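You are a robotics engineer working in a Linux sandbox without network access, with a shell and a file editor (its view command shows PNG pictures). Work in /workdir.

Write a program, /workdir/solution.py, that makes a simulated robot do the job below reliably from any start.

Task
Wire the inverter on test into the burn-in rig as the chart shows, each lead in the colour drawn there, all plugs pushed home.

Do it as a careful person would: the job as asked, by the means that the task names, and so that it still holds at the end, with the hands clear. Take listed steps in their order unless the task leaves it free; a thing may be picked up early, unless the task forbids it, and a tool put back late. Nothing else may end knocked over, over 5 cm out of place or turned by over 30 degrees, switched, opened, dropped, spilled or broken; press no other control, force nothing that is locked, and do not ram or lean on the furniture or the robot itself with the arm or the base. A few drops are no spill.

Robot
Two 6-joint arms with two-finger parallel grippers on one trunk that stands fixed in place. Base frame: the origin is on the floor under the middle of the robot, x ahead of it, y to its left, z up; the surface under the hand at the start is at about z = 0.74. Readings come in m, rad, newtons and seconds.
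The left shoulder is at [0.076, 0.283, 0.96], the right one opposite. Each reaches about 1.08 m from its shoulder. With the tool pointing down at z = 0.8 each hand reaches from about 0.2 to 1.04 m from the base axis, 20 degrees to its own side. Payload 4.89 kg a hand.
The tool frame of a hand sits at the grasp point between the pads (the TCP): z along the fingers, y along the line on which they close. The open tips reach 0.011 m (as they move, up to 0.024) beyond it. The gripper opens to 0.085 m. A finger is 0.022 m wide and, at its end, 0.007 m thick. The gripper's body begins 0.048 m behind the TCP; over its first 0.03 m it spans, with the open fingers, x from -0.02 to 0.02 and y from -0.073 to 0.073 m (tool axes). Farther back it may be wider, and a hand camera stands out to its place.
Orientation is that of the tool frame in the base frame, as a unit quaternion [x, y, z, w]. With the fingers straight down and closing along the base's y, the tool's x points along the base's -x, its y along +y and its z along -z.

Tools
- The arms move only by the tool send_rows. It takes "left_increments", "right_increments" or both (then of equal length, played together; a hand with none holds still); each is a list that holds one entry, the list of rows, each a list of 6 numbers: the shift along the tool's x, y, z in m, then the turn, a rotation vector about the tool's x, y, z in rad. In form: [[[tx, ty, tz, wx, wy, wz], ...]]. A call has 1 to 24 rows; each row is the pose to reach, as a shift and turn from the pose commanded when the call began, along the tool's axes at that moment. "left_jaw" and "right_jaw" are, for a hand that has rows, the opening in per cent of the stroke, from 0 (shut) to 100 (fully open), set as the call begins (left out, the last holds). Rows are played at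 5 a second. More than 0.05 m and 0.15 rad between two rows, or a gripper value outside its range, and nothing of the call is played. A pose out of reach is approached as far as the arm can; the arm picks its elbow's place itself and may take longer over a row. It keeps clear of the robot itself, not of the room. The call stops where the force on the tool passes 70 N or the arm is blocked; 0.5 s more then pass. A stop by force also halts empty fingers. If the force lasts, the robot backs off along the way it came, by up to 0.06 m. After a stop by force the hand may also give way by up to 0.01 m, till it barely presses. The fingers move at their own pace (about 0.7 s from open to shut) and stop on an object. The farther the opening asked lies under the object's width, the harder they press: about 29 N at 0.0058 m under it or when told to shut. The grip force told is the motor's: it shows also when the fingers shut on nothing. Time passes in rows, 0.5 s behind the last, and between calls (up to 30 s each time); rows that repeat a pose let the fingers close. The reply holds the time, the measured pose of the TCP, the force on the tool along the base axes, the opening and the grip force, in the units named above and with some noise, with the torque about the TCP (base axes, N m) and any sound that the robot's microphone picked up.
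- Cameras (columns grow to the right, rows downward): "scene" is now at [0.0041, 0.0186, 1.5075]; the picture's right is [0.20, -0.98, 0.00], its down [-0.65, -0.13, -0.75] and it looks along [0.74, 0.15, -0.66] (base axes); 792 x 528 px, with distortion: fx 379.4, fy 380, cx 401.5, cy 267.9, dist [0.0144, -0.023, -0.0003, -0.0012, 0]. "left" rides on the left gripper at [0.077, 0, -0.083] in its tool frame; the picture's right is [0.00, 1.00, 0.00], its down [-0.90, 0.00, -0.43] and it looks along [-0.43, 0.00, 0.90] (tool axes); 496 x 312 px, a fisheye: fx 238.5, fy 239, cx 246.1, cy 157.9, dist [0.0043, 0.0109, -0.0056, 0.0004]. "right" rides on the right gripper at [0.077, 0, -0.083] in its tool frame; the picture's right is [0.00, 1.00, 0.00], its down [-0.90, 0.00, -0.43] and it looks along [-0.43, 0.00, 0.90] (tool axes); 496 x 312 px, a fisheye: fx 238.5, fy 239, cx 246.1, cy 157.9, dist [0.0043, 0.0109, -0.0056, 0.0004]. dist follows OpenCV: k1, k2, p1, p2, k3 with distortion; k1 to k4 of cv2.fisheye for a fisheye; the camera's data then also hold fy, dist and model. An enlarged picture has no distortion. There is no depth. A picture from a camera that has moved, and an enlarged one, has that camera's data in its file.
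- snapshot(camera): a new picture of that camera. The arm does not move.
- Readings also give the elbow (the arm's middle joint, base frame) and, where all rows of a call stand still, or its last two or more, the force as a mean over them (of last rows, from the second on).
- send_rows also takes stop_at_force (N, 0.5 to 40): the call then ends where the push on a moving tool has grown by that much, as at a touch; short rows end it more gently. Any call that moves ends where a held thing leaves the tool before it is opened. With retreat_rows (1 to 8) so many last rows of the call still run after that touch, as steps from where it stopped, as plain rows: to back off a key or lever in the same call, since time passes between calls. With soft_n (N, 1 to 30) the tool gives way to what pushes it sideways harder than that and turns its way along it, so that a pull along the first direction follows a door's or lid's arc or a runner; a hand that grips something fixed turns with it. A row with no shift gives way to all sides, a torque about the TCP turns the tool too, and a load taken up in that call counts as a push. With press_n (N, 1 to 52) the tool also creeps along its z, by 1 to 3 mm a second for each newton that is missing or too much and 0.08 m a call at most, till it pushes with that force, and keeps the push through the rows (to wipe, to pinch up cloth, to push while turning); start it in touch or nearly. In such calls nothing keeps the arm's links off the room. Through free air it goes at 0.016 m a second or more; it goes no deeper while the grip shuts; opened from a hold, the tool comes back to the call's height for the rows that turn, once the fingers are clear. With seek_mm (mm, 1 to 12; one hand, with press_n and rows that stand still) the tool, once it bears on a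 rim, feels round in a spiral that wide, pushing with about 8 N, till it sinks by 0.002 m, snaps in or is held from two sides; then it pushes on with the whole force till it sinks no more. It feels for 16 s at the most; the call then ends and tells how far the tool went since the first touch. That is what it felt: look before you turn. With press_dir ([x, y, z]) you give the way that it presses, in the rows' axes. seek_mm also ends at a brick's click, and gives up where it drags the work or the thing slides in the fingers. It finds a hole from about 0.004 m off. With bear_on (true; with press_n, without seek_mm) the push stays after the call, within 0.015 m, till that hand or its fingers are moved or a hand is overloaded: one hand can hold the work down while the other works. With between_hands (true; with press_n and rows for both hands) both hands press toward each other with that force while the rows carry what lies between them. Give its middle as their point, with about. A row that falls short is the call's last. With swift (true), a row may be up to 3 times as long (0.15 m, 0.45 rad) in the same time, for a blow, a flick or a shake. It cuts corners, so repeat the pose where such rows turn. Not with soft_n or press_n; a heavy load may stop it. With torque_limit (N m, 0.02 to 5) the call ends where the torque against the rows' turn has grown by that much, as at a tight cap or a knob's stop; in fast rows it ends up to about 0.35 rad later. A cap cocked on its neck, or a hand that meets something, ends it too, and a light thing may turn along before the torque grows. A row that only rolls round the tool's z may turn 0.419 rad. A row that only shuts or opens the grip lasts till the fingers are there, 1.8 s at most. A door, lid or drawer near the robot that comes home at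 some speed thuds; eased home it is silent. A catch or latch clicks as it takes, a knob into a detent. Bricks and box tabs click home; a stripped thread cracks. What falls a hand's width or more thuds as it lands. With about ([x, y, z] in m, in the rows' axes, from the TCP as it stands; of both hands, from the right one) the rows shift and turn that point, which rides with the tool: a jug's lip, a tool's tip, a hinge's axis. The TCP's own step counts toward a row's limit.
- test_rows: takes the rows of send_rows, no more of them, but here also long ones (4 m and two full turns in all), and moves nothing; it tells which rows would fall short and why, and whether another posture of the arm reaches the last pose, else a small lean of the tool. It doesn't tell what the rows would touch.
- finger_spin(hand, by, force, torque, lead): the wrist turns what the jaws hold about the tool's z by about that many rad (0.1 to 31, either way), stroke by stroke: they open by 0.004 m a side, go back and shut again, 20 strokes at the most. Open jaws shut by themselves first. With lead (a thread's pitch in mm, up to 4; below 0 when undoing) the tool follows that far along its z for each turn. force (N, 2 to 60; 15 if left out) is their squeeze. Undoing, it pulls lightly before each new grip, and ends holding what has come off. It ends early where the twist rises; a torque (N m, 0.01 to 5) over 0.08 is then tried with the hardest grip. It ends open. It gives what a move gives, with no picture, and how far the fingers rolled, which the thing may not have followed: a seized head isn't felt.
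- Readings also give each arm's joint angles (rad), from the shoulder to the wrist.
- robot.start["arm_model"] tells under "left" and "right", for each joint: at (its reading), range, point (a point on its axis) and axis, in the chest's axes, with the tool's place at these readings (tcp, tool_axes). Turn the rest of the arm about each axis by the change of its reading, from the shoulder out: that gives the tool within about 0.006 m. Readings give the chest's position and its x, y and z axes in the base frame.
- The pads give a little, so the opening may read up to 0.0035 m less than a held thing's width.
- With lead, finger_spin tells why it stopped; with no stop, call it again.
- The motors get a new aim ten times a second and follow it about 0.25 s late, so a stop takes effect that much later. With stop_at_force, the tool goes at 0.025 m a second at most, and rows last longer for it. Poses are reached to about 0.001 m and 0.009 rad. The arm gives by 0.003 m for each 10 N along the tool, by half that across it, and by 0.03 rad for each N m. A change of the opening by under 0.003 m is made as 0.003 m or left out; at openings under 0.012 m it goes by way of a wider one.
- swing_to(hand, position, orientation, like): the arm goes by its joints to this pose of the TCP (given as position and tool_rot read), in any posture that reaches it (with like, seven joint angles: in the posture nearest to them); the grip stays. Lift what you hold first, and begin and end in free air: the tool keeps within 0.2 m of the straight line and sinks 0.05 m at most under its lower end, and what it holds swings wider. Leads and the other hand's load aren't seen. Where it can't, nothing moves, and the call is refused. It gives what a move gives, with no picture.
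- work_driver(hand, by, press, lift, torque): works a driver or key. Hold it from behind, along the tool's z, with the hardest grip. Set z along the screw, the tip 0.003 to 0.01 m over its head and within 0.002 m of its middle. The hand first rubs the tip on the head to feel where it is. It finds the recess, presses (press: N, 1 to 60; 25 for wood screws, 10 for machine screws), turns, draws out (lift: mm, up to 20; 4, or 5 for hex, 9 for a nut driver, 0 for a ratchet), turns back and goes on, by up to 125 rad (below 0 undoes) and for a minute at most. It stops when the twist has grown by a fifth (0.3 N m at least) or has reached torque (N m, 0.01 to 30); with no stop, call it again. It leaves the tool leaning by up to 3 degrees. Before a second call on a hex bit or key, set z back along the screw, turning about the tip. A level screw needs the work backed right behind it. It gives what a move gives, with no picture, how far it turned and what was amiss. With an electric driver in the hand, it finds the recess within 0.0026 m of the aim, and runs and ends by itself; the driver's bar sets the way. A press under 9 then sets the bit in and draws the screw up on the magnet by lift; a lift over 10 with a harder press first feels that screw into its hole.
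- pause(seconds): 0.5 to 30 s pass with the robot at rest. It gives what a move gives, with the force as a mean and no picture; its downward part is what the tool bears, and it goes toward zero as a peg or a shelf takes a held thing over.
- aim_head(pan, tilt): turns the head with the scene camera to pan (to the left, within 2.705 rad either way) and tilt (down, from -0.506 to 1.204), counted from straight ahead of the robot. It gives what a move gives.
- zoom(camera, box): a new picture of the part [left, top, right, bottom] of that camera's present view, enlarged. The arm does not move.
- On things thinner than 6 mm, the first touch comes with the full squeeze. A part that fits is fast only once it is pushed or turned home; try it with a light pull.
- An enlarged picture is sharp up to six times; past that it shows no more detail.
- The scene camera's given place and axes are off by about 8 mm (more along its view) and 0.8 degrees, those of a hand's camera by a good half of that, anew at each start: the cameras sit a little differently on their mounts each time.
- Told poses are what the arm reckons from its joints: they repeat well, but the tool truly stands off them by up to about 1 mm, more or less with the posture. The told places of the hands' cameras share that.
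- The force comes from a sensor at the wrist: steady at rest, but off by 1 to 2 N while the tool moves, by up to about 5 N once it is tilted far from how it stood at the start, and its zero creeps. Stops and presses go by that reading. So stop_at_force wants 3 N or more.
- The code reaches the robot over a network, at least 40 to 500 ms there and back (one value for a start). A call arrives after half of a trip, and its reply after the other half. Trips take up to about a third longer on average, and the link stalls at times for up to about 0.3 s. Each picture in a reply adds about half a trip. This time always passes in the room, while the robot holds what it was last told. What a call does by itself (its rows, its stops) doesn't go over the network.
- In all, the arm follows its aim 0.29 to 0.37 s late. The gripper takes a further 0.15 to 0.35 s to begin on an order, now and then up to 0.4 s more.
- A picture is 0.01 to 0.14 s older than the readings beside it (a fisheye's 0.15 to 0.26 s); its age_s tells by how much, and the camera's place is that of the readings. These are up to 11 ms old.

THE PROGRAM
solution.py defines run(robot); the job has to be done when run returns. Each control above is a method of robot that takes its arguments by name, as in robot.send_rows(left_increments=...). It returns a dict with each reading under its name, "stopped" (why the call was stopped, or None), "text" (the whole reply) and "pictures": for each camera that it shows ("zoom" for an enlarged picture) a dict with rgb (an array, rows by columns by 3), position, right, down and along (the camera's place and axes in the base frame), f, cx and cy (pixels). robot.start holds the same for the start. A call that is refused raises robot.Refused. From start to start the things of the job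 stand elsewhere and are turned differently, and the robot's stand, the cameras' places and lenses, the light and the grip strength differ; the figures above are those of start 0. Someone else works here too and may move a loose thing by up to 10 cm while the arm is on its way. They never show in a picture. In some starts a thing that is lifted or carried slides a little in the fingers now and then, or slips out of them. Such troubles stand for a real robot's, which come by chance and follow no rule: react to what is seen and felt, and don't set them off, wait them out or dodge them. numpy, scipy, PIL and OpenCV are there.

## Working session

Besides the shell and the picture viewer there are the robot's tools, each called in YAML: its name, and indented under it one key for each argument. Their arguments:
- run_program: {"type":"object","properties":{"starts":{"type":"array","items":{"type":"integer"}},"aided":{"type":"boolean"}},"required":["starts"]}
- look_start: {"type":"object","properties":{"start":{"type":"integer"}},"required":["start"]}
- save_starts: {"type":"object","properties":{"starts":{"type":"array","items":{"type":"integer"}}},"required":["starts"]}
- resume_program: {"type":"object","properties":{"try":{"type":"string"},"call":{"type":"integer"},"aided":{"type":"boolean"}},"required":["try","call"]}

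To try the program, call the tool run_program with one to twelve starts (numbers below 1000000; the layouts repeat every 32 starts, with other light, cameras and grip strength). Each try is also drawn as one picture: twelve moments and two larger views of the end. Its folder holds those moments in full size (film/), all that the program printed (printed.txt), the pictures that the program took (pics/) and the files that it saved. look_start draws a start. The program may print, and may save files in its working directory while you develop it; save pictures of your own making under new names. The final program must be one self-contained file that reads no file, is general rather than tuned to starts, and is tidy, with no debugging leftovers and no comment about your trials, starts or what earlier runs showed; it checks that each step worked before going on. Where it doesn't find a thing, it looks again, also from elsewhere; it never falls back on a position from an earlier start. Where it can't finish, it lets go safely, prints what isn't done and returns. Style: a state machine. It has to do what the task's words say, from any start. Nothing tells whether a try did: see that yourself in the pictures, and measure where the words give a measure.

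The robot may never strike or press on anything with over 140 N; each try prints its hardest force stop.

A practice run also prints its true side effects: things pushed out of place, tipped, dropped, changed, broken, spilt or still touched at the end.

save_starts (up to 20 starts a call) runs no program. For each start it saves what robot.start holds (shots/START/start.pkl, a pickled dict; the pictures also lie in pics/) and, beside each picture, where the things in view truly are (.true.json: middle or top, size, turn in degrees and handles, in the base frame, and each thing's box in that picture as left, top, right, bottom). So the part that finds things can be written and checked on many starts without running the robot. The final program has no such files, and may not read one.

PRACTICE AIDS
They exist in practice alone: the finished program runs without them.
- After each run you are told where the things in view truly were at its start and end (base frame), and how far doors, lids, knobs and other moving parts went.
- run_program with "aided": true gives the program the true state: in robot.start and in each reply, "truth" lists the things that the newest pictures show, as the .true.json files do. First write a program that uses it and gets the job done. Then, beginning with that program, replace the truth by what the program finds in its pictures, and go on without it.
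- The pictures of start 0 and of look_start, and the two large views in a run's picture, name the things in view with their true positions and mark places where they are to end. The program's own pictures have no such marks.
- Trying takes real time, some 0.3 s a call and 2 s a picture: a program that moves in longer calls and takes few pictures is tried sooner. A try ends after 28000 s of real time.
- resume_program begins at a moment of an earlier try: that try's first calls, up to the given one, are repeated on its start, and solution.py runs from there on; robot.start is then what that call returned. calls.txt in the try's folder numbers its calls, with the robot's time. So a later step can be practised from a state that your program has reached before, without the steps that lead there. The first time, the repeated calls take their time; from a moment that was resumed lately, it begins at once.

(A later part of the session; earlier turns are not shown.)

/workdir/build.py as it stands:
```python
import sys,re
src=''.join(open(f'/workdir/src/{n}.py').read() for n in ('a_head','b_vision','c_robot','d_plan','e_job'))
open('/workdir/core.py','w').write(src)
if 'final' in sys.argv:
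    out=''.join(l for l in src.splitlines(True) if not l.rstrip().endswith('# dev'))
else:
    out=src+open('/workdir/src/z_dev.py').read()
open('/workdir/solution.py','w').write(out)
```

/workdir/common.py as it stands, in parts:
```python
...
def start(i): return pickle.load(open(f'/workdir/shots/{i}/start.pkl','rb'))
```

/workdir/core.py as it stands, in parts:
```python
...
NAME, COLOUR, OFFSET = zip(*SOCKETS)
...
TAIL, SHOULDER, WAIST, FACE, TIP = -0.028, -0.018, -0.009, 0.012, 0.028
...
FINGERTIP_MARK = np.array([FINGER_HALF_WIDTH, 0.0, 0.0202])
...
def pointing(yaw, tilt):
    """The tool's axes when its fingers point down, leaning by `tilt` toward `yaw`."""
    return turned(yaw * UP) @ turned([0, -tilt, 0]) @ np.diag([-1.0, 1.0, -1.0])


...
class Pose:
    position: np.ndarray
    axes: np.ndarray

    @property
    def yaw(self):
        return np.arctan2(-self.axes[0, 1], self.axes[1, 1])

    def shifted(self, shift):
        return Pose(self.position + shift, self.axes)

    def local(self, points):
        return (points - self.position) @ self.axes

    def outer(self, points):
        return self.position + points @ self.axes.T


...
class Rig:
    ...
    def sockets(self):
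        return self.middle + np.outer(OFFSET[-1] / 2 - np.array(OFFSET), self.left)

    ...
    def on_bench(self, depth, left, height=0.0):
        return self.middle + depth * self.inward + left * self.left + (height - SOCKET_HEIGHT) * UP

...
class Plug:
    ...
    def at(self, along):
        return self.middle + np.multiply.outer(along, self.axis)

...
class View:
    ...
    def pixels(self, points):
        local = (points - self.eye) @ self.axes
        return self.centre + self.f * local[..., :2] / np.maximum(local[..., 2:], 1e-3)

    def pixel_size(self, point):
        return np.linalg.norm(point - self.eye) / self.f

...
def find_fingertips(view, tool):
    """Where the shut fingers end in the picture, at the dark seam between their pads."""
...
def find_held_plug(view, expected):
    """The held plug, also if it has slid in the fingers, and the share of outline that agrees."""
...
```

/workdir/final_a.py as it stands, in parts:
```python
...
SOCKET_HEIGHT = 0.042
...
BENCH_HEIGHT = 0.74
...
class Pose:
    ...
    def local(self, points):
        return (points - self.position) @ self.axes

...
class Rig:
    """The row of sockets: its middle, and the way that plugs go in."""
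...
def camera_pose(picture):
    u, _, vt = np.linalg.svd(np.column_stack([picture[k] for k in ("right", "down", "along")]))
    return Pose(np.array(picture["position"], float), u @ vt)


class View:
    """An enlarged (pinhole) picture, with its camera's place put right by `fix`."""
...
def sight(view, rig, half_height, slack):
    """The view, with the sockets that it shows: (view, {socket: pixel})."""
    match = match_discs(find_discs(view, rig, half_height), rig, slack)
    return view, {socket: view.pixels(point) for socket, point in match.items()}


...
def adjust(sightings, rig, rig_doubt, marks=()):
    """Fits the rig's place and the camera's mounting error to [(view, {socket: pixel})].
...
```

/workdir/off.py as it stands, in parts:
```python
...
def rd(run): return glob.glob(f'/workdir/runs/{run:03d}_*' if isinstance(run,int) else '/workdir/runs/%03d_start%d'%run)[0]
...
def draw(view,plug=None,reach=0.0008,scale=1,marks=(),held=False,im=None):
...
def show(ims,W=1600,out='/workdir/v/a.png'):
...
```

run_program:
  starts: [32,33,34,35,36,37,38,39,44,47,54,63]

```text
start 32: the program ran to its end; ended at 703 s after 395 calls; force stops 0; side effects: none; picture: runs/024_start32/film.png
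truly, at the start (base frame, m): red test lead middle [0.571, 0.361, 0.743]; red banana plug middle [0.684, 0.341, 0.746], turned -116.0 degrees; red banana plug middle [0.656, 0.284, 0.746], turned -116.0 degrees; black test lead middle [0.533, 0.096, 0.744]; black banana plug middle [0.637, 0.132, 0.746], turned -88.0 degrees; black banana plug middle [0.648, 0.056, 0.746], turned -97.0 degrees; red test lead middle [0.616, 0.039, 0.743]; red banana plug middle [0.724, 0.075, 0.746], turned -89.0 degrees; red banana plug middle [0.727, 0.011, 0.746], turned -89.0 degrees; brown test lead middle [0.587, -0.172, 0.743]; brown banana plug middle [0.702, -0.171, 0.746], turned -106.0 degrees; brown banana plug middle [0.685, -0.232, 0.746], turned -106.0 degrees; blue test lead middle [0.573, -0.053, 0.743]; blue banana plug middle [0.685, -0.021, 0.746], turned -86.0 degrees; blue banana plug middle [0.682, -0.085, 0.746], turned -91.0 degrees; green test lead middle [0.566, -0.353, 0.743]
truly, at the end (base frame, m): red test lead middle [0.666, 0.254, 0.761]; red banana plug middle [0.771, 0.324, 0.782], turned -90.0 degrees; red banana plug middle [0.771, 0.183, 0.782], turned -90.0 degrees; black test lead middle [0.675, 0.167, 0.761]; black banana plug middle [0.771, 0.274, 0.782], turned -90.0 degrees; black banana plug middle [0.771, 0.061, 0.782], turned -90.0 degrees; red test lead middle [0.665, 0.074, 0.761]; red banana plug middle [0.771, 0.135, 0.782], turned -90.0 degrees; red banana plug middle [0.771, 0.015, 0.782], turned -90.0 degrees; brown test lead middle [0.671, -0.148, 0.76]; brown banana plug middle [0.771, -0.051, 0.782], turned -89.0 degrees; brown banana plug middle [0.771, -0.221, 0.782], turned -90.0 degrees; blue test lead middle [0.67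, -0.173, 0.762]; blue banana plug middle [0.771, -0.097, 0.782], turned -90.0 degrees; blue banana plug middle [0.771, -0.271, 0.782], turned -90.0 degrees; green test lead middle [0.67, -0.242, 0.761]
ammeter OUT: no room to grip the plug, drawing it clear
All six leads are in.

start 33: the program ran to its end; ended at 761 s after 383 calls; force stops 0; side effects: none; picture: runs/024_start33/film.png
truly, at the start (base frame, m): red test lead middle [0.688, 0.351, 0.743]; red banana plug middle [0.798, 0.385, 0.746], turned -89.0 degrees; red banana plug middle [0.799, 0.321, 0.746], turned -89.0 degrees; black test lead middle [0.648, 0.227, 0.743]; black banana plug middle [0.762, 0.238, 0.746], turned -101.0 degrees; black banana plug middle [0.75, 0.175, 0.746], turned -101.0 degrees; red test lead middle [0.654, 0.021, 0.743]; red banana plug middle [0.745, 0.091, 0.746], turned -69.0 degrees; red banana plug middle [0.768, 0.031, 0.746], turned -69.0 degrees; brown test lead middle [0.687, -0.139, 0.743]; brown banana plug middle [0.8, -0.124, 0.746], turned -99.0 degrees; brown banana plug middle [0.791, -0.187, 0.746], turned -99.0 degrees; blue test lead middle [0.745, -0.027, 0.744]; blue banana plug middle [0.846, 0.032, 0.746], turned -81.0 degrees; blue banana plug middle [0.855, -0.031, 0.746], turned -81.0 degrees; green test lead middle [0.684, -0.291, 0.743]
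truly, at the end (base frame, m): red test lead middle [0.766, 0.253, 0.761]; red banana plug middle [0.871, 0.324, 0.782], turned -90.0 degrees; red banana plug middle [0.871, 0.183, 0.782], turned -90.0 degrees; black test lead middle [0.774, 0.167, 0.764]; black banana plug middle [0.871, 0.274, 0.782], turned -90.0 degrees; black banana plug middle [0.871, 0.061, 0.782], turned -90.0 degrees; red test lead middle [0.764, 0.074, 0.761]; red banana plug middle [0.871, 0.135, 0.782], turned -90.0 degrees; red banana plug middle [0.871, 0.015, 0.782], turned -90.0 degrees; brown test lead middle [0.772, -0.137, 0.756]; brown banana plug middle [0.871, -0.051, 0.782], turned -90.0 degrees; brown banana plug middle [0.871, -0.221, 0.782], turned -90.0 degrees; blue test lead middle [0.794, -0.197, 0.771]; blue banana plug middle [0.871, -0.097, 0.782], turned -89.0 degrees; blue banana plug middle [0.871, -0.271, 0.782], turned 86.0 degrees; green test lead middle [0.769, -0.233, 0.762]
load N: no room to grip the plug, drawing it clear
All six leads are in.

start 34: the program ran to its end; ended at 690 s after 393 calls; force stops 1, the hardest at 85 N; side effects: rig blue neutral lead is still touched; picture: runs/024_start34/film.png
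truly, at the start (base frame, m): red test lead middle [0.565, 0.265, 0.743]; red banana plug middle [0.667, 0.317, 0.746], turned -79.0 degrees; red banana plug middle [0.679, 0.254, 0.746], turned -79.0 degrees; black test lead middle [0.619, 0.126, 0.743]; black banana plug middle [0.721, 0.177, 0.746], turned -80.0 degrees; black banana plug middle [0.733, 0.114, 0.746], turned -80.0 degrees; red test lead middle [0.611, -0.011, 0.743]; red banana plug middle [0.718, 0.031, 0.746], turned -85.0 degrees; red banana plug middle [0.724, -0.033, 0.746], turned -85.0 degrees; brown test lead middle [0.616, -0.192, 0.743]; brown banana plug middle [0.733, -0.201, 0.746], turned -118.0 degrees; brown banana plug middle [0.703, -0.257, 0.746], turned -118.0 degrees; blue test lead middle [0.569, -0.105, 0.743]; blue banana plug middle [0.682, -0.085, 0.746], turned -96.0 degrees; blue banana plug middle [0.676, -0.149, 0.746], turned -96.0 degrees; green test lead middle [0.613, -0.371, 0.743]
truly, at the end (base frame, m): red test lead middle [0.666, 0.204, 0.761]; red banana plug middle [0.771, 0.274, 0.782], turned -90.0 degrees; red banana plug middle [0.771, 0.133, 0.782], turned -90.0 degrees; black test lead middle [0.674, 0.118, 0.763]; black banana plug middle [0.771, 0.224, 0.782], turned -90.0 degrees; black banana plug middle [0.771, 0.011, 0.782], turned -90.0 degrees; red test lead middle [0.664, 0.023, 0.761]; red banana plug middle [0.771, 0.085, 0.782], turned -90.0 degrees; red banana plug middle [0.771, -0.035, 0.782], turned -90.0 degrees; brown test lead middle [0.669, -0.194, 0.762]; brown banana plug middle [0.771, -0.101, 0.782], turned -90.0 degrees; brown banana plug middle [0.771, -0.271, 0.782], turned -90.0 degrees; blue test lead middle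 [0.725, -0.28, 0.834]; blue banana plug middle [0.771, -0.148, 0.782], turned -88.0 degrees; blue banana plug middle [0.771, -0.321, 0.783], turned -93.0 degrees; green test lead middle [0.668, -0.283, 0.764]
load N: no room to grip the plug, drawing it clear
All six leads are in.

start 35: the program ran to its end; ended at 1219 s after 550 calls; force stops 0; side effects: none; picture: runs/024_start35/film.png
truly, at the start (base frame, m): red test lead middle [0.601, 0.242, 0.743]; red banana plug middle [0.693, 0.31, 0.746], turned -71.0 degrees; red banana plug middle [0.715, 0.25, 0.746], turned -72.0 degrees; black test lead middle [0.546, 0.149, 0.743]; black banana plug middle [0.661, 0.141, 0.746], turned -104.0 degrees; black banana plug middle [0.641, 0.1, 0.746], turned -103.0 degrees; red test lead middle [0.616, -0.004, 0.743]; red banana plug middle [0.714, 0.056, 0.746], turned -75.0 degrees; red banana plug middle [0.731, -0.006, 0.746], turned -75.0 degrees; brown test lead middle [0.558, -0.184, 0.744]; brown banana plug middle [0.669, -0.207, 0.746], turned -117.0 degrees; brown banana plug middle [0.642, -0.263, 0.746], turned -120.0 degrees; blue test lead middle [0.576, -0.107, 0.744]; blue banana plug middle [0.681, -0.059, 0.746], turned -80.0 degrees; blue banana plug middle [0.689, -0.123, 0.746], turned -84.0 degrees; green test lead middle [0.544, -0.398, 0.743]
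truly, at the end (base frame, m): red test lead middle [0.666, 0.204, 0.761]; red banana plug middle [0.771, 0.274, 0.782], turned -90.0 degrees; red banana plug middle [0.771, 0.133, 0.782], turned -90.0 degrees; black test lead middle [0.674, 0.117, 0.763]; black banana plug middle [0.771, 0.224, 0.782], turned -90.0 degrees; black banana plug middle [0.771, 0.011, 0.782], turned -90.0 degrees; red test lead middle [0.664, 0.024, 0.761]; red banana plug middle [0.771, 0.085, 0.782], turned -90.0 degrees; red banana plug middle [0.771, -0.035, 0.782], turned -90.0 degrees; brown test lead middle [0.669, -0.188, 0.761]; brown banana plug middle [0.771, -0.101, 0.782], turned -90.0 degrees; brown banana plug middle [0.771, -0.271, 0.782], turned -90.0 degrees; blue test lead middle [0.64, -0.138, 0.759]; blue banana plug middle [0.769, -0.147, 0.782], turned -91.0 degrees; blue banana plug middle [0.71, -0.099, 0.747], turned -65.0 degrees; green test lead middle [0.668, -0.282, 0.766]
load N: no room to grip the plug, drawing it clear
load N: no room to grip the plug, drawing it clear
load N: no room to grip the plug, drawing it clear
load N: no room to grip the plug, drawing it clear
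load N: no room to grip the plug, drawing it clear
load N: no room to grip the plug, drawing it clear
load N: no room to grip the plug, drawing it clear
load N: no room to grip the plug, drawing it clear
load N: no room to grip the plug, drawing it clear
load N: no room to grip the plug, drawing it clear
load N: no room to grip the plug, drawing it clear
load N: no room to grip the plug, drawing it clear
Not plugged home: load N

start 36: the program ran to its end; ended at 4733 s after 1582 calls; force stops 0; side effects: none; picture: runs/024_start36/film.png
truly, at the start (base frame, m): red test lead middle [0.619, 0.316, 0.743]; red banana plug middle [0.733, 0.327, 0.746], turned -101.0 degrees; red banana plug middle [0.721, 0.264, 0.746], turned -101.0 degrees; black test lead middle [0.547, 0.102, 0.744]; black banana plug middle [0.651, 0.148, 0.746], turned -86.0 degrees; black banana plug middle [0.661, 0.086, 0.746], turned -82.0 degrees; red test lead middle [0.587, 0.023, 0.744]; red banana plug middle [0.706, 0.04, 0.746], turned -94.0 degrees; red banana plug middle [0.686, -0.02, 0.746], turned -94.0 degrees; brown test lead middle [0.511, -0.162, 0.745]; brown banana plug middle [0.624, -0.122, 0.746], turned -86.0 degrees; brown banana plug middle [0.617, -0.187, 0.746], turned -84.0 degrees; blue test lead middle [0.643, -0.102, 0.743]; blue banana plug middle [0.756, -0.122, 0.746], turned -116.0 degrees; blue banana plug middle [0.728, -0.179, 0.746], turned -116.0 degrees; green test lead middle [0.557, -0.249, 0.744]
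truly, at the end (base frame, m): red test lead middle [0.633, 0.244, 0.743]; red banana plug middle [0.721, 0.329, 0.746], turned -57.0 degrees; red banana plug middle [0.727, 0.279, 0.746], turned -46.0 degrees; black test lead middle [0.59, 0.082, 0.745]; black banana plug middle [0.669, 0.144, 0.746], turned 120.0 degrees; black banana plug middle [0.683, 0.018, 0.746], turned 55.0 degrees; red test lead middle [0.646, 0.011, 0.753]; red banana plug middle [0.728, 0.106, 0.746], turned -66.0 degrees; red banana plug middle [0.771, -0.035, 0.782], turned -90.0 degrees; brown test lead middle [0.678, -0.203, 0.771]; brown banana plug middle [0.771, -0.271, 0.782], turned -90.0 degrees; brown banana plug middle [0.771, -0.101, 0.782], turned -93.0 degrees; blue test lead middle [0.672, -0.22, 0.762]; blue banana plug middle [0.771, -0.147, 0.782], turned -90.0 degrees; blue banana plug middle [0.771, -0.321, 0.782], turned -90.0 degrees; green test lead middle [0.669, -0.28, 0.761]
 fingers
supply -: the plug has turned in the fingers
load L: no room to grip the plug, drawing it clear
inverter DC-: no room to grip the plug, drawing it clear
supply -: the plug has turned in the fingers
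ammeter IN: the plug has turned in the fingers
inverter L: no room to grip the plug, drawing it clear
load L: no room to grip the plug, drawing it clear
ammeter OUT: the plug has turned in the fingers
inverter DC-: the plug has turned in the fingers
supply -: the plug has turned in the fingers
supply +: the plug has turned in the fingers
ammeter IN: the plug has turned in the fingers
ammeter OUT: the plug has turned in the fingers
inverter DC-: the plug has turned in the fingers
inverter DC-: the plug has turned in the fingers
supply -: the plug has turned in the fingers
supply +: the plug has turned in the fingers
ammeter IN: the plug has turned in the fingers
supply -: the plug has turned in the fingers
inverter DC-: the plug has turned in the fingers
supply +: the plug has turned in the fingers
ammeter IN: the plug has turned in the fingers
supply +: the plug has turned in the fingers
ammeter IN: the plug has turned in the fingers
supply -: the plug has turned in the fingers
inverter DC-: the plug has turned in the fingers
supply +: the plug has turned in the fingers
supply -: the plug has turned in the fingers
ammeter IN: the plug has turned in the fingers
inverter DC-: the plug has turned in the fingers
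supply +: the plug has turned in the fingers
supply -: the plug has turned in the fingers
inverter DC-: no room to grip the plug, drawing it clear
ammeter IN: the plug has turned in the fingers
supply -: the plug has turned in the fingers
inverter DC-: the plug has turned in the fingers
supply +: the plug has turned in the fingers
ammeter IN: the plug has turned in the fingers
supply -: the plug has turned in the fingers
supply +: the plug has turned in the fingers
ammeter IN: the plug has turned in the fingers
inverter DC-: the plug has turned in the fingers
supply -: the plug has turned in the fingers
supply +: the plug has turned in the fingers
inverter DC-: no room to grip the plug, drawing it clear
ammeter IN: the plug has turned in the fingers
supply +: the plug has turned in the fingers
ammeter IN: the plug has turned in the fingers
supply +: the plug has turned in the fingers
ammeter IN: the plug has turned in the fingers
supply +: the plug has turned in the fingers
Not plugged home: supply +, supply -, ammeter IN, ammeter OUT, inverter DC-

start 37: the program ran to its end; ended at 782 s after 406 calls; force stops 0; side effects: none; picture: runs/024_start37/film.png
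truly, at the start (base frame, m): red test lead middle [0.662, 0.377, 0.745]; red banana plug middle [0.767, 0.425, 0.746], turned -82.0 degrees; red banana plug middle [0.774, 0.363, 0.746], turned -82.0 degrees; black test lead middle [0.674, 0.321, 0.743]; black banana plug middle [0.787, 0.303, 0.746], turned -115.0 degrees; black banana plug middle [0.76, 0.245, 0.746], turned -115.0 degrees; red test lead middle [0.715, 0.175, 0.743]; red banana plug middle [0.827, 0.151, 0.746], turned -118.0 degrees; red banana plug middle [0.797, 0.095, 0.746], turned -118.0 degrees; brown test lead middle [0.623, -0.065, 0.742]; brown banana plug middle [0.723, -0.008, 0.746], turned -76.0 degrees; brown banana plug middle [0.738, -0.07, 0.746], turned -76.0 degrees; blue test lead middle [0.709, -0.045, 0.745]; blue banana plug middle [0.805, 0.013, 0.746], turned -73.0 degrees; blue banana plug middle [0.824, -0.048, 0.746], turned -73.0 degrees; green test lead middle [0.712, -0.265, 0.743]
truly, at the end (base frame, m): red test lead middle [0.766, 0.304, 0.761]; red banana plug middle [0.871, 0.374, 0.782], turned -90.0 degrees; red banana plug middle [0.871, 0.233, 0.782], turned -90.0 degrees; black test lead middle [0.774, 0.218, 0.764]; black banana plug middle [0.871, 0.324, 0.782], turned -90.0 degrees; black banana plug middle [0.871, 0.111, 0.782], turned -90.0 degrees; red test lead middle [0.765, 0.126, 0.761]; red banana plug middle [0.871, 0.185, 0.782], turned -90.0 degrees; red banana plug middle [0.871, 0.065, 0.782], turned -90.0 degrees; brown test lead middle [0.768, -0.085, 0.763]; brown banana plug middle [0.871, -0.001, 0.782], turned -90.0 degrees; brown banana plug middle [0.871, -0.171, 0.782], turned -90.0 degrees; blue test lead middle [0.769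, -0.131, 0.761]; blue banana plug middle [0.871, -0.047, 0.782], turned -90.0 degrees; blue banana plug middle [0.871, -0.221, 0.782], turned -90.0 degrees; green test lead middle [0.769, -0.183, 0.76]
load L: no room to grip the plug, drawing it clear
load L: no room to grip the plug, drawing it clear
All six leads are in.

start 38: the program ran to its end; ended at 766 s after 404 calls; force stops 0; side effects: none; picture: runs/024_start38/film.png
truly, at the start (base frame, m): red test lead middle [0.644, 0.324, 0.744]; red banana plug middle [0.764, 0.358, 0.746], turned -84.0 degrees; red banana plug middle [0.744, 0.282, 0.746], turned -97.0 degrees; black test lead middle [0.639, 0.248, 0.743]; black banana plug middle [0.751, 0.255, 0.746], turned -100.0 degrees; black banana plug middle [0.743, 0.195, 0.746], turned -104.0 degrees; red test lead middle [0.604, 0.051, 0.743]; red banana plug middle [0.714, 0.083, 0.746], turned -90.0 degrees; red banana plug middle [0.714, 0.019, 0.746], turned -90.0 degrees; brown test lead middle [0.594, -0.098, 0.743]; brown banana plug middle [0.703, -0.056, 0.746], turned -79.0 degrees; brown banana plug middle [0.704, -0.118, 0.746], turned -86.0 degrees; blue test lead middle [0.689, -0.058, 0.743]; blue banana plug middle [0.804, -0.069, 0.746], turned -112.0 degrees; blue banana plug middle [0.78, -0.129, 0.746], turned -112.0 degrees; green test lead middle [0.588, -0.276, 0.743]
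truly, at the end (base frame, m): red test lead middle [0.717, 0.25, 0.761]; red banana plug middle [0.821, 0.324, 0.782], turned -90.0 degrees; red banana plug middle [0.821, 0.183, 0.782], turned -90.0 degrees; black test lead middle [0.724, 0.17, 0.763]; black banana plug middle [0.821, 0.274, 0.782], turned -90.0 degrees; black banana plug middle [0.821, 0.061, 0.782], turned -90.0 degrees; red test lead middle [0.715, 0.074, 0.761]; red banana plug middle [0.821, 0.135, 0.782], turned -90.0 degrees; red banana plug middle [0.821, 0.015, 0.782], turned -90.0 degrees; brown test lead middle [0.721, -0.15, 0.762]; brown banana plug middle [0.821, -0.051, 0.782], turned -90.0 degrees; brown banana plug middle [0.821, -0.221, 0.782], turned -90.0 degrees; blue test lead middle [0.721, -0.172, 0.762]; blue banana plug middle [0.821, -0.097, 0.782], turned -90.0 degrees; blue banana plug middle [0.821, -0.271, 0.782], turned -90.0 degrees; green test lead middle [0.718, -0.233, 0.764]
inverter N: no room to grip the plug, drawing it clear
ammeter IN: no room to grip the plug, drawing it clear
All six leads are in.

start 39: the program ran to its end; ended at 742 s after 369 calls; force stops 0; side effects: none; picture: runs/024_start39/film.png
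truly, at the start (base frame, m): red test lead middle [0.588, 0.343, 0.744]; red banana plug middle [0.702, 0.367, 0.746], turned -93.0 degrees; red banana plug middle [0.694, 0.305, 0.746], turned -98.0 degrees; black test lead middle [0.617, 0.276, 0.743]; black banana plug middle [0.73, 0.258, 0.746], turned -116.0 degrees; black banana plug middle [0.703, 0.2, 0.746], turned -115.0 degrees; red test lead middle [0.599, 0.053, 0.743]; red banana plug middle [0.71, 0.081, 0.746], turned -92.0 degrees; red banana plug middle [0.708, 0.017, 0.746], turned -92.0 degrees; brown test lead middle [0.562, -0.184, 0.743]; brown banana plug middle [0.675, -0.167, 0.746], turned -97.0 degrees; brown banana plug middle [0.666, -0.23, 0.746], turned -97.0 degrees; blue test lead middle [0.573, -0.07, 0.743]; blue banana plug middle [0.68, -0.027, 0.746], turned -84.0 degrees; blue banana plug middle [0.686, -0.091, 0.746], turned -84.0 degrees; green test lead middle [0.613, -0.325, 0.743]
truly, at the end (base frame, m): red test lead middle [0.666, 0.254, 0.761]; red banana plug middle [0.771, 0.324, 0.782], turned -90.0 degrees; red banana plug middle [0.771, 0.183, 0.782], turned -90.0 degrees; black test lead middle [0.675, 0.168, 0.763]; black banana plug middle [0.771, 0.274, 0.782], turned -90.0 degrees; black banana plug middle [0.771, 0.061, 0.782], turned -90.0 degrees; red test lead middle [0.664, 0.074, 0.761]; red banana plug middle [0.771, 0.135, 0.782], turned -90.0 degrees; red banana plug middle [0.771, 0.015, 0.782], turned -90.0 degrees; brown test lead middle [0.671, -0.148, 0.761]; brown banana plug middle [0.771, -0.051, 0.782], turned -90.0 degrees; brown banana plug middle [0.771, -0.221, 0.782], turned -90.0 degrees; blue test lead middle [0.67, -0.173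, 0.762]; blue banana plug middle [0.771, -0.097, 0.782], turned -90.0 degrees; blue banana plug middle [0.771, -0.271, 0.782], turned -90.0 degrees; green test lead middle [0.67, -0.243, 0.761]
All six leads are in.

start 44: the program ran to its end; ended at 962 s after 437 calls; force stops 0; side effects: none; picture: runs/024_start44/film.png
truly, at the start (base frame, m): red test lead middle [0.608, 0.269, 0.745]; red banana plug middle [0.685, 0.354, 0.746], turned -58.0 degrees; red banana plug middle [0.718, 0.301, 0.746], turned -63.0 degrees; black test lead middle [0.637, 0.216, 0.743]; black banana plug middle [0.75, 0.229, 0.746], turned -98.0 degrees; black banana plug middle [0.741, 0.166, 0.746], turned -99.0 degrees; red test lead middle [0.631, 0.055, 0.743]; red banana plug middle [0.741, 0.088, 0.746], turned -89.0 degrees; red banana plug middle [0.742, 0.024, 0.746], turned -89.0 degrees; brown test lead middle [0.615, -0.204, 0.743]; brown banana plug middle [0.716, -0.15, 0.746], turned -78.0 degrees; brown banana plug middle [0.729, -0.213, 0.746], turned -78.0 degrees; blue test lead middle [0.674, -0.105, 0.743]; blue banana plug middle [0.772, -0.046, 0.746], turned -75.0 degrees; blue banana plug middle [0.789, -0.107, 0.746], turned -75.0 degrees; green test lead middle [0.622, -0.337, 0.743]
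truly, at the end (base frame, m): red test lead middle [0.716, 0.254, 0.761]; red banana plug middle [0.821, 0.324, 0.782], turned -90.0 degrees; red banana plug middle [0.821, 0.183, 0.782], turned -90.0 degrees; black test lead middle [0.724, 0.168, 0.764]; black banana plug middle [0.821, 0.274, 0.782], turned -90.0 degrees; black banana plug middle [0.821, 0.061, 0.782], turned -91.0 degrees; red test lead middle [0.714, 0.076, 0.761]; red banana plug middle [0.821, 0.135, 0.782], turned -90.0 degrees; red banana plug middle [0.821, 0.015, 0.782], turned -90.0 degrees; brown test lead middle [0.72, -0.147, 0.761]; brown banana plug middle [0.821, -0.051, 0.782], turned -90.0 degrees; brown banana plug middle [0.821, -0.221, 0.782], turned -90.0 degrees; blue test lead middle [0.721, -0.17, 0.763]; blue banana plug middle [0.821, -0.097, 0.782], turned -90.0 degrees; blue banana plug middle [0.821, -0.271, 0.782], turned -90.0 degrees; green test lead middle [0.72, -0.238, 0.761]
inverter L: no room to grip the plug, drawing it clear
inverter N: no room to grip the plug, drawing it clear
load N: no room to grip the plug, drawing it clear
All six leads are in.

start 47: the program ran to its end; ended at 1083 s after 487 calls; force stops 0; side effects: none; picture: runs/024_start47/film.png
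truly, at the start (base frame, m): red test lead middle [0.618, 0.308, 0.743]; red banana plug middle [0.727, 0.344, 0.746], turned -88.0 degrees; red banana plug middle [0.729, 0.28, 0.746], turned -88.0 degrees; black test lead middle [0.583, 0.137, 0.742]; black banana plug middle [0.698, 0.146, 0.746], turned -102.0 degrees; black banana plug middle [0.684, 0.084, 0.746], turned -102.0 degrees; red test lead middle [0.677, 0.114, 0.745]; red banana plug middle [0.786, 0.133, 0.746], turned -93.0 degrees; red banana plug middle [0.783, 0.069, 0.746], turned -93.0 degrees; brown test lead middle [0.636, -0.191, 0.744]; brown banana plug middle [0.747, -0.142, 0.746], turned -80.0 degrees; brown banana plug middle [0.741, -0.2, 0.746], turned -76.0 degrees; blue test lead middle [0.667, 0.001, 0.743]; blue banana plug middle [0.782, 0.0, 0.746], turned -106.0 degrees; blue banana plug middle [0.764, -0.061, 0.746], turned -106.0 degrees; green test lead middle [0.648, -0.276, 0.744]
truly, at the end (base frame, m): red test lead middle [0.716, 0.256, 0.761]; red banana plug middle [0.821, 0.324, 0.782], turned -90.0 degrees; red banana plug middle [0.821, 0.183, 0.782], turned -90.0 degrees; black test lead middle [0.724, 0.168, 0.766]; black banana plug middle [0.821, 0.274, 0.782], turned -90.0 degrees; black banana plug middle [0.821, 0.061, 0.782], turned -90.0 degrees; red test lead middle [0.716, 0.081, 0.76]; red banana plug middle [0.821, 0.135, 0.782], turned -90.0 degrees; red banana plug middle [0.821, 0.015, 0.782], turned -90.0 degrees; brown test lead middle [0.719, -0.137, 0.761]; brown banana plug middle [0.821, -0.051, 0.782], turned -90.0 degrees; brown banana plug middle [0.821, -0.221, 0.782], turned -90.0 degrees; blue test lead middle [0.753, -0.2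, 0.774]; blue banana plug middle [0.821, -0.097, 0.782], turned -90.0 degrees; blue banana plug middle [0.821, -0.271, 0.782], turned -87.0 degrees; green test lead middle [0.719, -0.232, 0.763]
inverter EARTH: no room to grip the plug, drawing it clear
inverter EARTH: no room to grip the plug, drawing it clear
inverter DC-: no room to grip the plug, drawing it clear
supply -: no room to grip the plug, drawing it clear
load N: no room to grip the plug, drawing it clear
inverter DC-: no room to grip the plug, drawing it clear
supply -: no room to grip the plug, drawing it clear
All six leads are in.

start 54: the program ran to its end; ended at 640 s after 374 calls; force stops 0; side effects: none; picture: runs/024_start54/film.png
truly, at the start (base frame, m): red test lead middle [0.602, 0.486, 0.743]; red banana plug middle [0.716, 0.473, 0.746], turned -113.0 degrees; red banana plug middle [0.691, 0.414, 0.746], turned -113.0 degrees; black test lead middle [0.653, 0.302, 0.743]; black banana plug middle [0.752, 0.359, 0.746], turned -77.0 degrees; black banana plug middle [0.767, 0.297, 0.746], turned -77.0 degrees; red test lead middle [0.616, 0.139, 0.743]; red banana plug middle [0.708, 0.209, 0.746], turned -69.0 degrees; red banana plug middle [0.731, 0.149, 0.746], turned -69.0 degrees; brown test lead middle [0.65, -0.119, 0.744]; brown banana plug middle [0.744, -0.056, 0.746], turned -70.0 degrees; brown banana plug middle [0.764, -0.111, 0.746], turned -76.0 degrees; blue test lead middle [0.65, -0.012, 0.743]; blue banana plug middle [0.737, 0.062, 0.746], turned -66.0 degrees; blue banana plug middle [0.763, 0.004, 0.746], turned -66.0 degrees; green test lead middle [0.672, -0.19, 0.743]
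truly, at the end (base frame, m): red test lead middle [0.716, 0.352, 0.761]; red banana plug middle [0.821, 0.424, 0.782], turned -90.0 degrees; red banana plug middle [0.821, 0.283, 0.782], turned -90.0 degrees; black test lead middle [0.724, 0.268, 0.764]; black banana plug middle [0.821, 0.374, 0.782], turned -90.0 degrees; black banana plug middle [0.821, 0.161, 0.782], turned -90.0 degrees; red test lead middle [0.715, 0.174, 0.761]; red banana plug middle [0.821, 0.235, 0.782], turned -90.0 degrees; red banana plug middle [0.821, 0.115, 0.782], turned -90.0 degrees; brown test lead middle [0.721, -0.05, 0.762]; brown banana plug middle [0.821, 0.049, 0.782], turned -90.0 degrees; brown banana plug middle [0.821, -0.121, 0.782], turned -90.0 degrees; blue test lead middle [0.72, -0.073, 0.763]; blue banana plug middle [0.821, 0.003, 0.782], turned -90.0 degrees; blue banana plug middle [0.821, -0.171, 0.782], turned -90.0 degrees; green test lead middle [0.718, -0.131, 0.765]
All six leads are in.

start 63: the program ran to its end; ended at 919 s after 437 calls; force stops 0; side effects: none; picture: runs/024_start63/film.png
truly, at the start (base frame, m): red test lead middle [0.654, 0.324, 0.744]; red banana plug middle [0.761, 0.383, 0.746], turned -75.0 degrees; red banana plug middle [0.76, 0.319, 0.746], turned -75.0 degrees; black test lead middle [0.644, 0.229, 0.744]; black banana plug middle [0.748, 0.241, 0.746], turned -105.0 degrees; black banana plug middle [0.755, 0.176, 0.746], turned -101.0 degrees; red test lead middle [0.707, 0.135, 0.743]; red banana plug middle [0.823, 0.124, 0.746], turned -115.0 degrees; red banana plug middle [0.796, 0.066, 0.746], turned -115.0 degrees; brown test lead middle [0.719, -0.13, 0.744]; brown banana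 plug middle [0.832, -0.149, 0.746], turned -115.0 degrees; brown banana plug middle [0.804, -0.206, 0.746], turned -116.0 degrees; blue test lead middle [0.69, -0.039, 0.744]; blue banana plug middle [0.802, 0.005, 0.746], turned -84.0 degrees; blue banana plug middle [0.797, -0.06, 0.746], turned -82.0 degrees; green test lead middle [0.649, -0.339, 0.743]
truly, at the end (base frame, m): red test lead middle [0.766, 0.248, 0.761]; red banana plug middle [0.871, 0.324, 0.782], turned -90.0 degrees; red banana plug middle [0.871, 0.183, 0.782], turned -90.0 degrees; black test lead middle [0.773, 0.168, 0.767]; black banana plug middle [0.871, 0.274, 0.782], turned -90.0 degrees; black banana plug middle [0.871, 0.061, 0.782], turned -90.0 degrees; red test lead middle [0.764, 0.072, 0.761]; red banana plug middle [0.871, 0.135, 0.782], turned -90.0 degrees; red banana plug middle [0.871, 0.015, 0.782], turned -90.0 degrees; brown test lead middle [0.806, -0.163, 0.783]; brown banana plug middle [0.871, -0.052, 0.782], turned -89.0 degrees; brown banana plug middle [0.871, -0.221, 0.782], turned -90.0 degrees; blue test lead middle [0.805, -0.195, 0.776]; blue banana plug middle [0.871, -0.097, 0.782], turned -90.0 degrees; blue banana plug middle [0.871, -0.271, 0.782], turned -90.0 degrees; green test lead middle [0.773, -0.248, 0.761]
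inverter L: no room to grip the plug, drawing it clear
load N: no room to grip the plug, drawing it clear
load N: no room to grip the plug, drawing it clear
load N: no room to grip the plug, drawing it clear
All six leads are in.
```

```bash
cd /workdir; head -8 runs/024_start36/printed.txt; sort runs/024_start36/printed.txt | uniq -c; ls runs/024_start36/pics | wc -l; sed -n 1,3p runs/024_start36/calls.txt; python - <<'E'
from off import *
fs=sorted(glob.glob('/workdir/runs/024_start36/pics/*_zoom.png'),key=lambda f:int(f.split('/')[-1].split('_')[0]))
ims=[]
for f in fs[:60]:
    p=json.load(open(f[:-4]+'.json'))
    if p['position'][2]<0.93 and abs(p['position'][0]-0.65)<0.1:
        im=np.array(Image.open(f).convert('RGB')); im=cv2.resize(im,None,fx=.5,fy=.5,interpolation=cv2.INTER_AREA); cv2.putText(im,f.split('/')[-1][:-9]+' y%.2f'%p['position'][1],(3,14),0,0.5,(255,255,0),1); ims.append(im)
show(ims[:21],1750)
E
```

```text
inverter DC-: the plug has turned in the fingers
supply -: the plug has turned in the fingers
ammeter OUT: the plug has turned in the fingers
ammeter OUT: the plug has turned in the fingers
ammeter OUT: the plug has turned in the fingers
ammeter OUT: the plug has turned in the fingers
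ammeter OUT: the plug has turned in the fingers
ammeter OUT: the plug has turned in the fingers
      1 Not plugged home: supply +, supply -, ammeter IN, ammeter OUT, inverter DC-
     12 ammeter IN: the plug has turned in the fingers
     12 ammeter OUT: the plug has turned in the fingers
      3 inverter DC-: no room to grip the plug, drawing it clear
      9 inverter DC-: the plug has turned in the fingers
      2 inverter L: no room to grip the plug, drawing it clear
      2 load L: no room to grip the plug, drawing it clear
     12 supply +: the plug has turned in the fingers
     12 supply -: the plug has turned in the fingers
888
1 3.0 s send_rows
2 6.0 s send_rows
3 7.2 s aim_head
```

View /workdir/v/a.png

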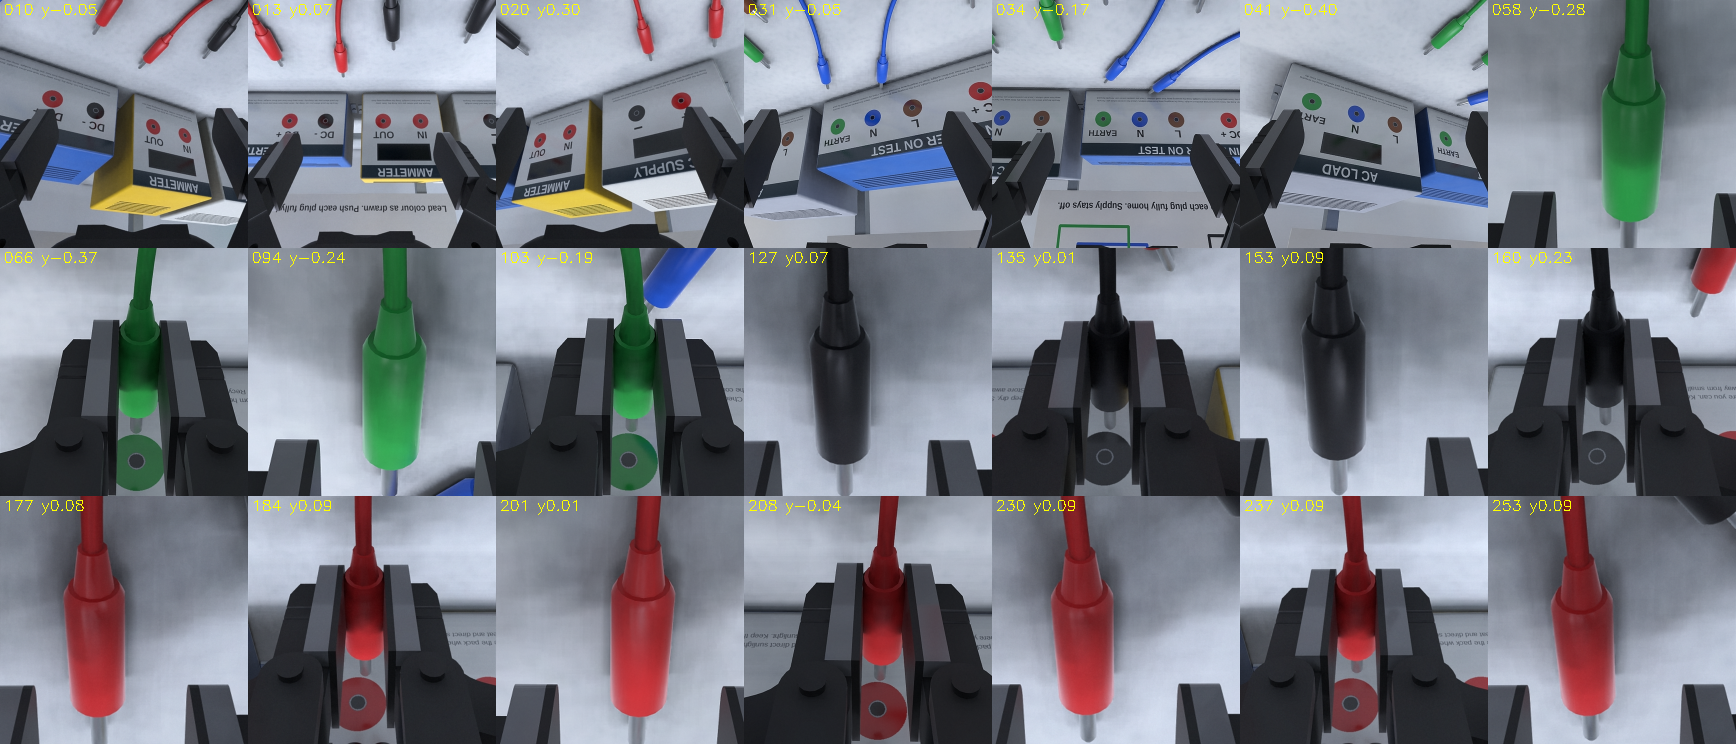

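```bash
cd /workdir && python build.py >/dev/null && cp final_a.py solution.py; cat > recal.py <<'E'
from off import *
def zooms(run):
    return sorted(glob.glob(rd(run)+'/pics/*_zoom.png'),key=lambda f:int(f.split('/')[-1].split('_')[0]))
def P(f):
    p=json.load(open(f[:-4]+'.json')); p['rgb']=np.array(Image.open(f).convert('RGB')); return p
def byn(run,n): return P(f'{rd(run)}/pics/{n:03d}_zoom.png')
st=pickle.load(open('/workdir/shots/0/start.pkl','rb'))
def mount(name):
    pose=Pose(np.array(st[name+'_position']),Rotation.from_quat(st[name+'_tool_rot']).as_matrix()); eye=camera_pose(st['pictures'][name])
    return Pose(pose.local(eye.position),pose.axes.T@eye.axes)
def recal(run,verbose=False):
    fs=zooms(run); z=np.zeros(6)
    v=View(P(fs[0]),z); guess=Rig(np.array([0.83,0,BENCH_HEIGHT+SOCKET_HEIGHT])); ss=sight(v,guess,0.12,0.4)
    rig,_,_=adjust([ss],guess,[0.3,0.3,0.005,0.1]); out=[]; doubt=[0.03,0.03,0.005,0.05]
    for a in (0,1):
        S=[sight(View(P(f),z),rig,0.04,0.06) for f in fs[1+5*a:5+5*a]]
        _,fix,m0=adjust([s for s in S if s[1]],rig,doubt)
        v=View(P(fs[5+5*a]),fix); out.append((S,fix,m0,v))
    return rig,ss,out
if __name__=='__main__':
    rig,ss,out=recal((24,36)); print(rig)
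    for S,fix,m0,v in out: print([list(s[1]) for s in S],fix,m0)
    print({k:v for k,v in P(zooms((24,36))[5]).items() if k!='rgb'})
    show([o[3].rgb.astype(np.uint8) for o in out])
E
python recal.py; sed -n 20,28p runs/024_start36/calls.txt; ls runs/024_start36 runs/024_start36/pics | head -30 | tr '\n' ' '
```

```text
Rig(middle=array([ 0.7764, -0.0522,  0.784 ]), yaw=np.float64(-0.0008282947817077652))
[[5, 3, 4, 2], [5, 4, 3, 2], [3, 1, 2], [0, 3, 2, 1]] [ 0.0071  0.0028 -0.0024  0.0056 -0.0062  0.001 ] 0.1311568958180018
[[9, 8, 6, 7], [10, 9, 8, 7, 6, 5], [10, 9, 8, 7], [11, 10, 9, 8]] [-0.     -0.0011  0.0036 -0.0041 -0.0099 -0.0095] 0.1427605955749896
{'position': [0.5084, 0.349, 0.9818], 'right': [0.0051, 1.0, -0.0026], 'down': [0.9391, -0.0038, 0.3437], 'along': [0.3437, -0.0041, -0.9391], 'f': 1183.3, 'cx': 248.4, 'cy': 124.8, 'age_s': 0.189}
20 28.0 s pause
21 28.1 s zoom
22 30.7 s send_rows
23 34.6 s send_rows
24 35.7 s pause
25 35.8 s zoom
26 38.1 s send_rows
27 39.3 s pause
28 39.4 s zoom
runs/024_start36: calls.txt film film.png pics printed.txt solution.py  runs/024_start36/pics: 000_left.json 000_left.png 000_right.json 000_right.png 000_scene.json 000_scene.png 005_scene.json 005_scene.png 006_zoom.json 006_zoom.png 010_zoom.json 010_zoom.png 013_zoom.json 013_zoom.png 017_zoom.json 017_zoom.png 020_zoom.json 020_zoom.png 025_zoom.json 025_zoom.png 031_zoom.json 
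```

View /workdir/v/a.png

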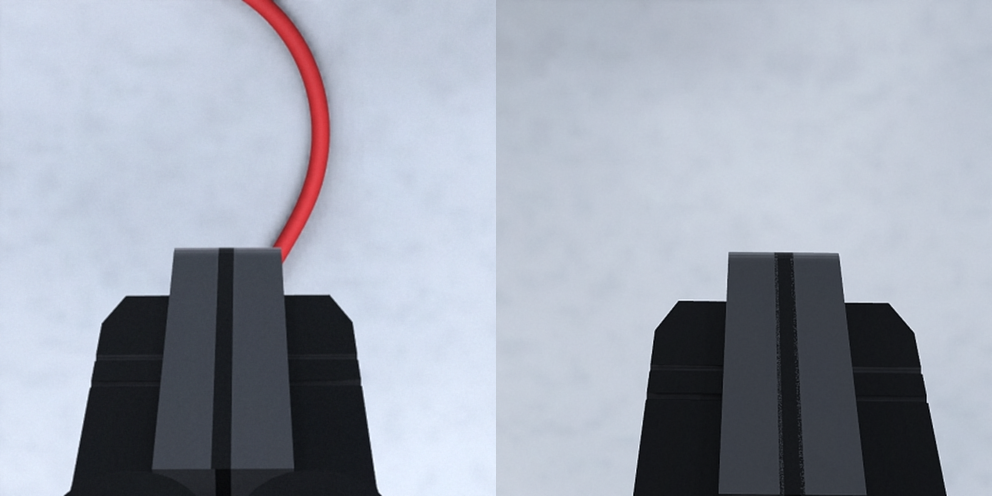

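```bash
cd /workdir && cat >> recal.py <<'E'
def tool_of(view,a):
    m=mount(('left','right')[a]); axes=view.told.axes@m.axes.T
    return Pose(view.told.position-axes@m.position,axes)
E
sed -i "s/^if __name__=='__main__':/if 0:/" recal.py; cat > t36.py <<'E'
from recal import *
run=(24,36); rig,ss,out=recal(run); doubt=[0.03,0.03,0.005,0.05]; ims=[]; fx=[]
for a,(S,fix,m0,v) in enumerate(out):
    print({k:P(zooms(run)[5+5*a])[k] for k in ('position','cx','cy','f')})
    # the zoom camera looks along the box's middle, so take the tool's pose from the plan
    pose=Pose(rig.on_bench(-0.2,0.4*(1-2*a),0.15),pointing(rig.yaw,-0.1)); m=mount(('left','right')[a])
    pose=Pose(v.told.position-pose.axes@m.position,pose.axes)
    mark=pose.outer(FINGERTIP_MARK); px=find_fingertips(v,pose); print('expected',v.pixels(mark),'found',px, 'mm/px',v.pixel_size(mark)*1e3)
    r,f,mis=adjust(S,rig,doubt,[(v,mark,px)]); print(r,f,mis); fx.append((r,f))
    im=v.rgb.astype(np.uint8).copy(); cv2.drawMarker(im,tuple(np.rint(px).astype(int)),(255,255,0),0,10,1); ims.append(im)
for n,sock in ((135,4),(160,1),(184,3),(237,3)):
    r,f=fx[0]; v=View(byn(run,n),f); e=Plug(COLOUR[sock],r.sockets[sock]-(0.02+TIP)*r.inward,r.inward)
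    p,ag=find_held_plug(v,e); ims.append(draw(v,p,held=True,marks=[r.sockets[sock],e.at(TIP)]))
show(ims,1500)
E
python t36.py
```

```text
{'position': [0.5084, 0.349, 0.9818], 'cx': 248.4, 'cy': 124.8, 'f': 1183.3}
expected [195.5984 248.0482] found [226.589  247.7019] mm/px 0.10555495522870427
Rig(middle=array([ 0.7849, -0.0482,  0.7814]), yaw=np.float64(0.0022814200800367265)) [ 0.0025  0.0028 -0.0024  0.0061  0.0049 -0.0028] 0.35097444277100115
{'position': [0.5076, -0.4528, 0.9816], 'cx': 251.0, 'cy': 113.7, 'f': 1168.2}
expected [248.5606 267.4406] found [287.7097 252.0895] mm/px 0.10159417087530039
Rig(middle=array([ 0.7809, -0.0492,  0.7811]), yaw=np.float64(0.0035652875744867176)) [-0.0054  0.0004  0.0025 -0.0042  0.0016 -0.0145] 0.37923820697929167
held [-0.9  2.1  0.2] [-0.007  0.022] 0.97 | slid [ 0.2  0.5 -6.6] [ 0.005 -0.215] 0.29
held [-0.1 -0.   0. ] [0.004 0.003] 0.06 | slid [ 3.1 -0.2  3.6] [ 0.004 -0.015] 0.26
held [0. 0. 0.] [0.002 0.   ] 0.0 | slid [ 2.3  0.5 -5. ] [-0.004 -0.259] 0.15
held [-0.   3.1  0.4] [0.011 0.013] 0.47 | slid [ 2.4  0.3 -6.7] [ 0.006 -0.341] 0.21
```

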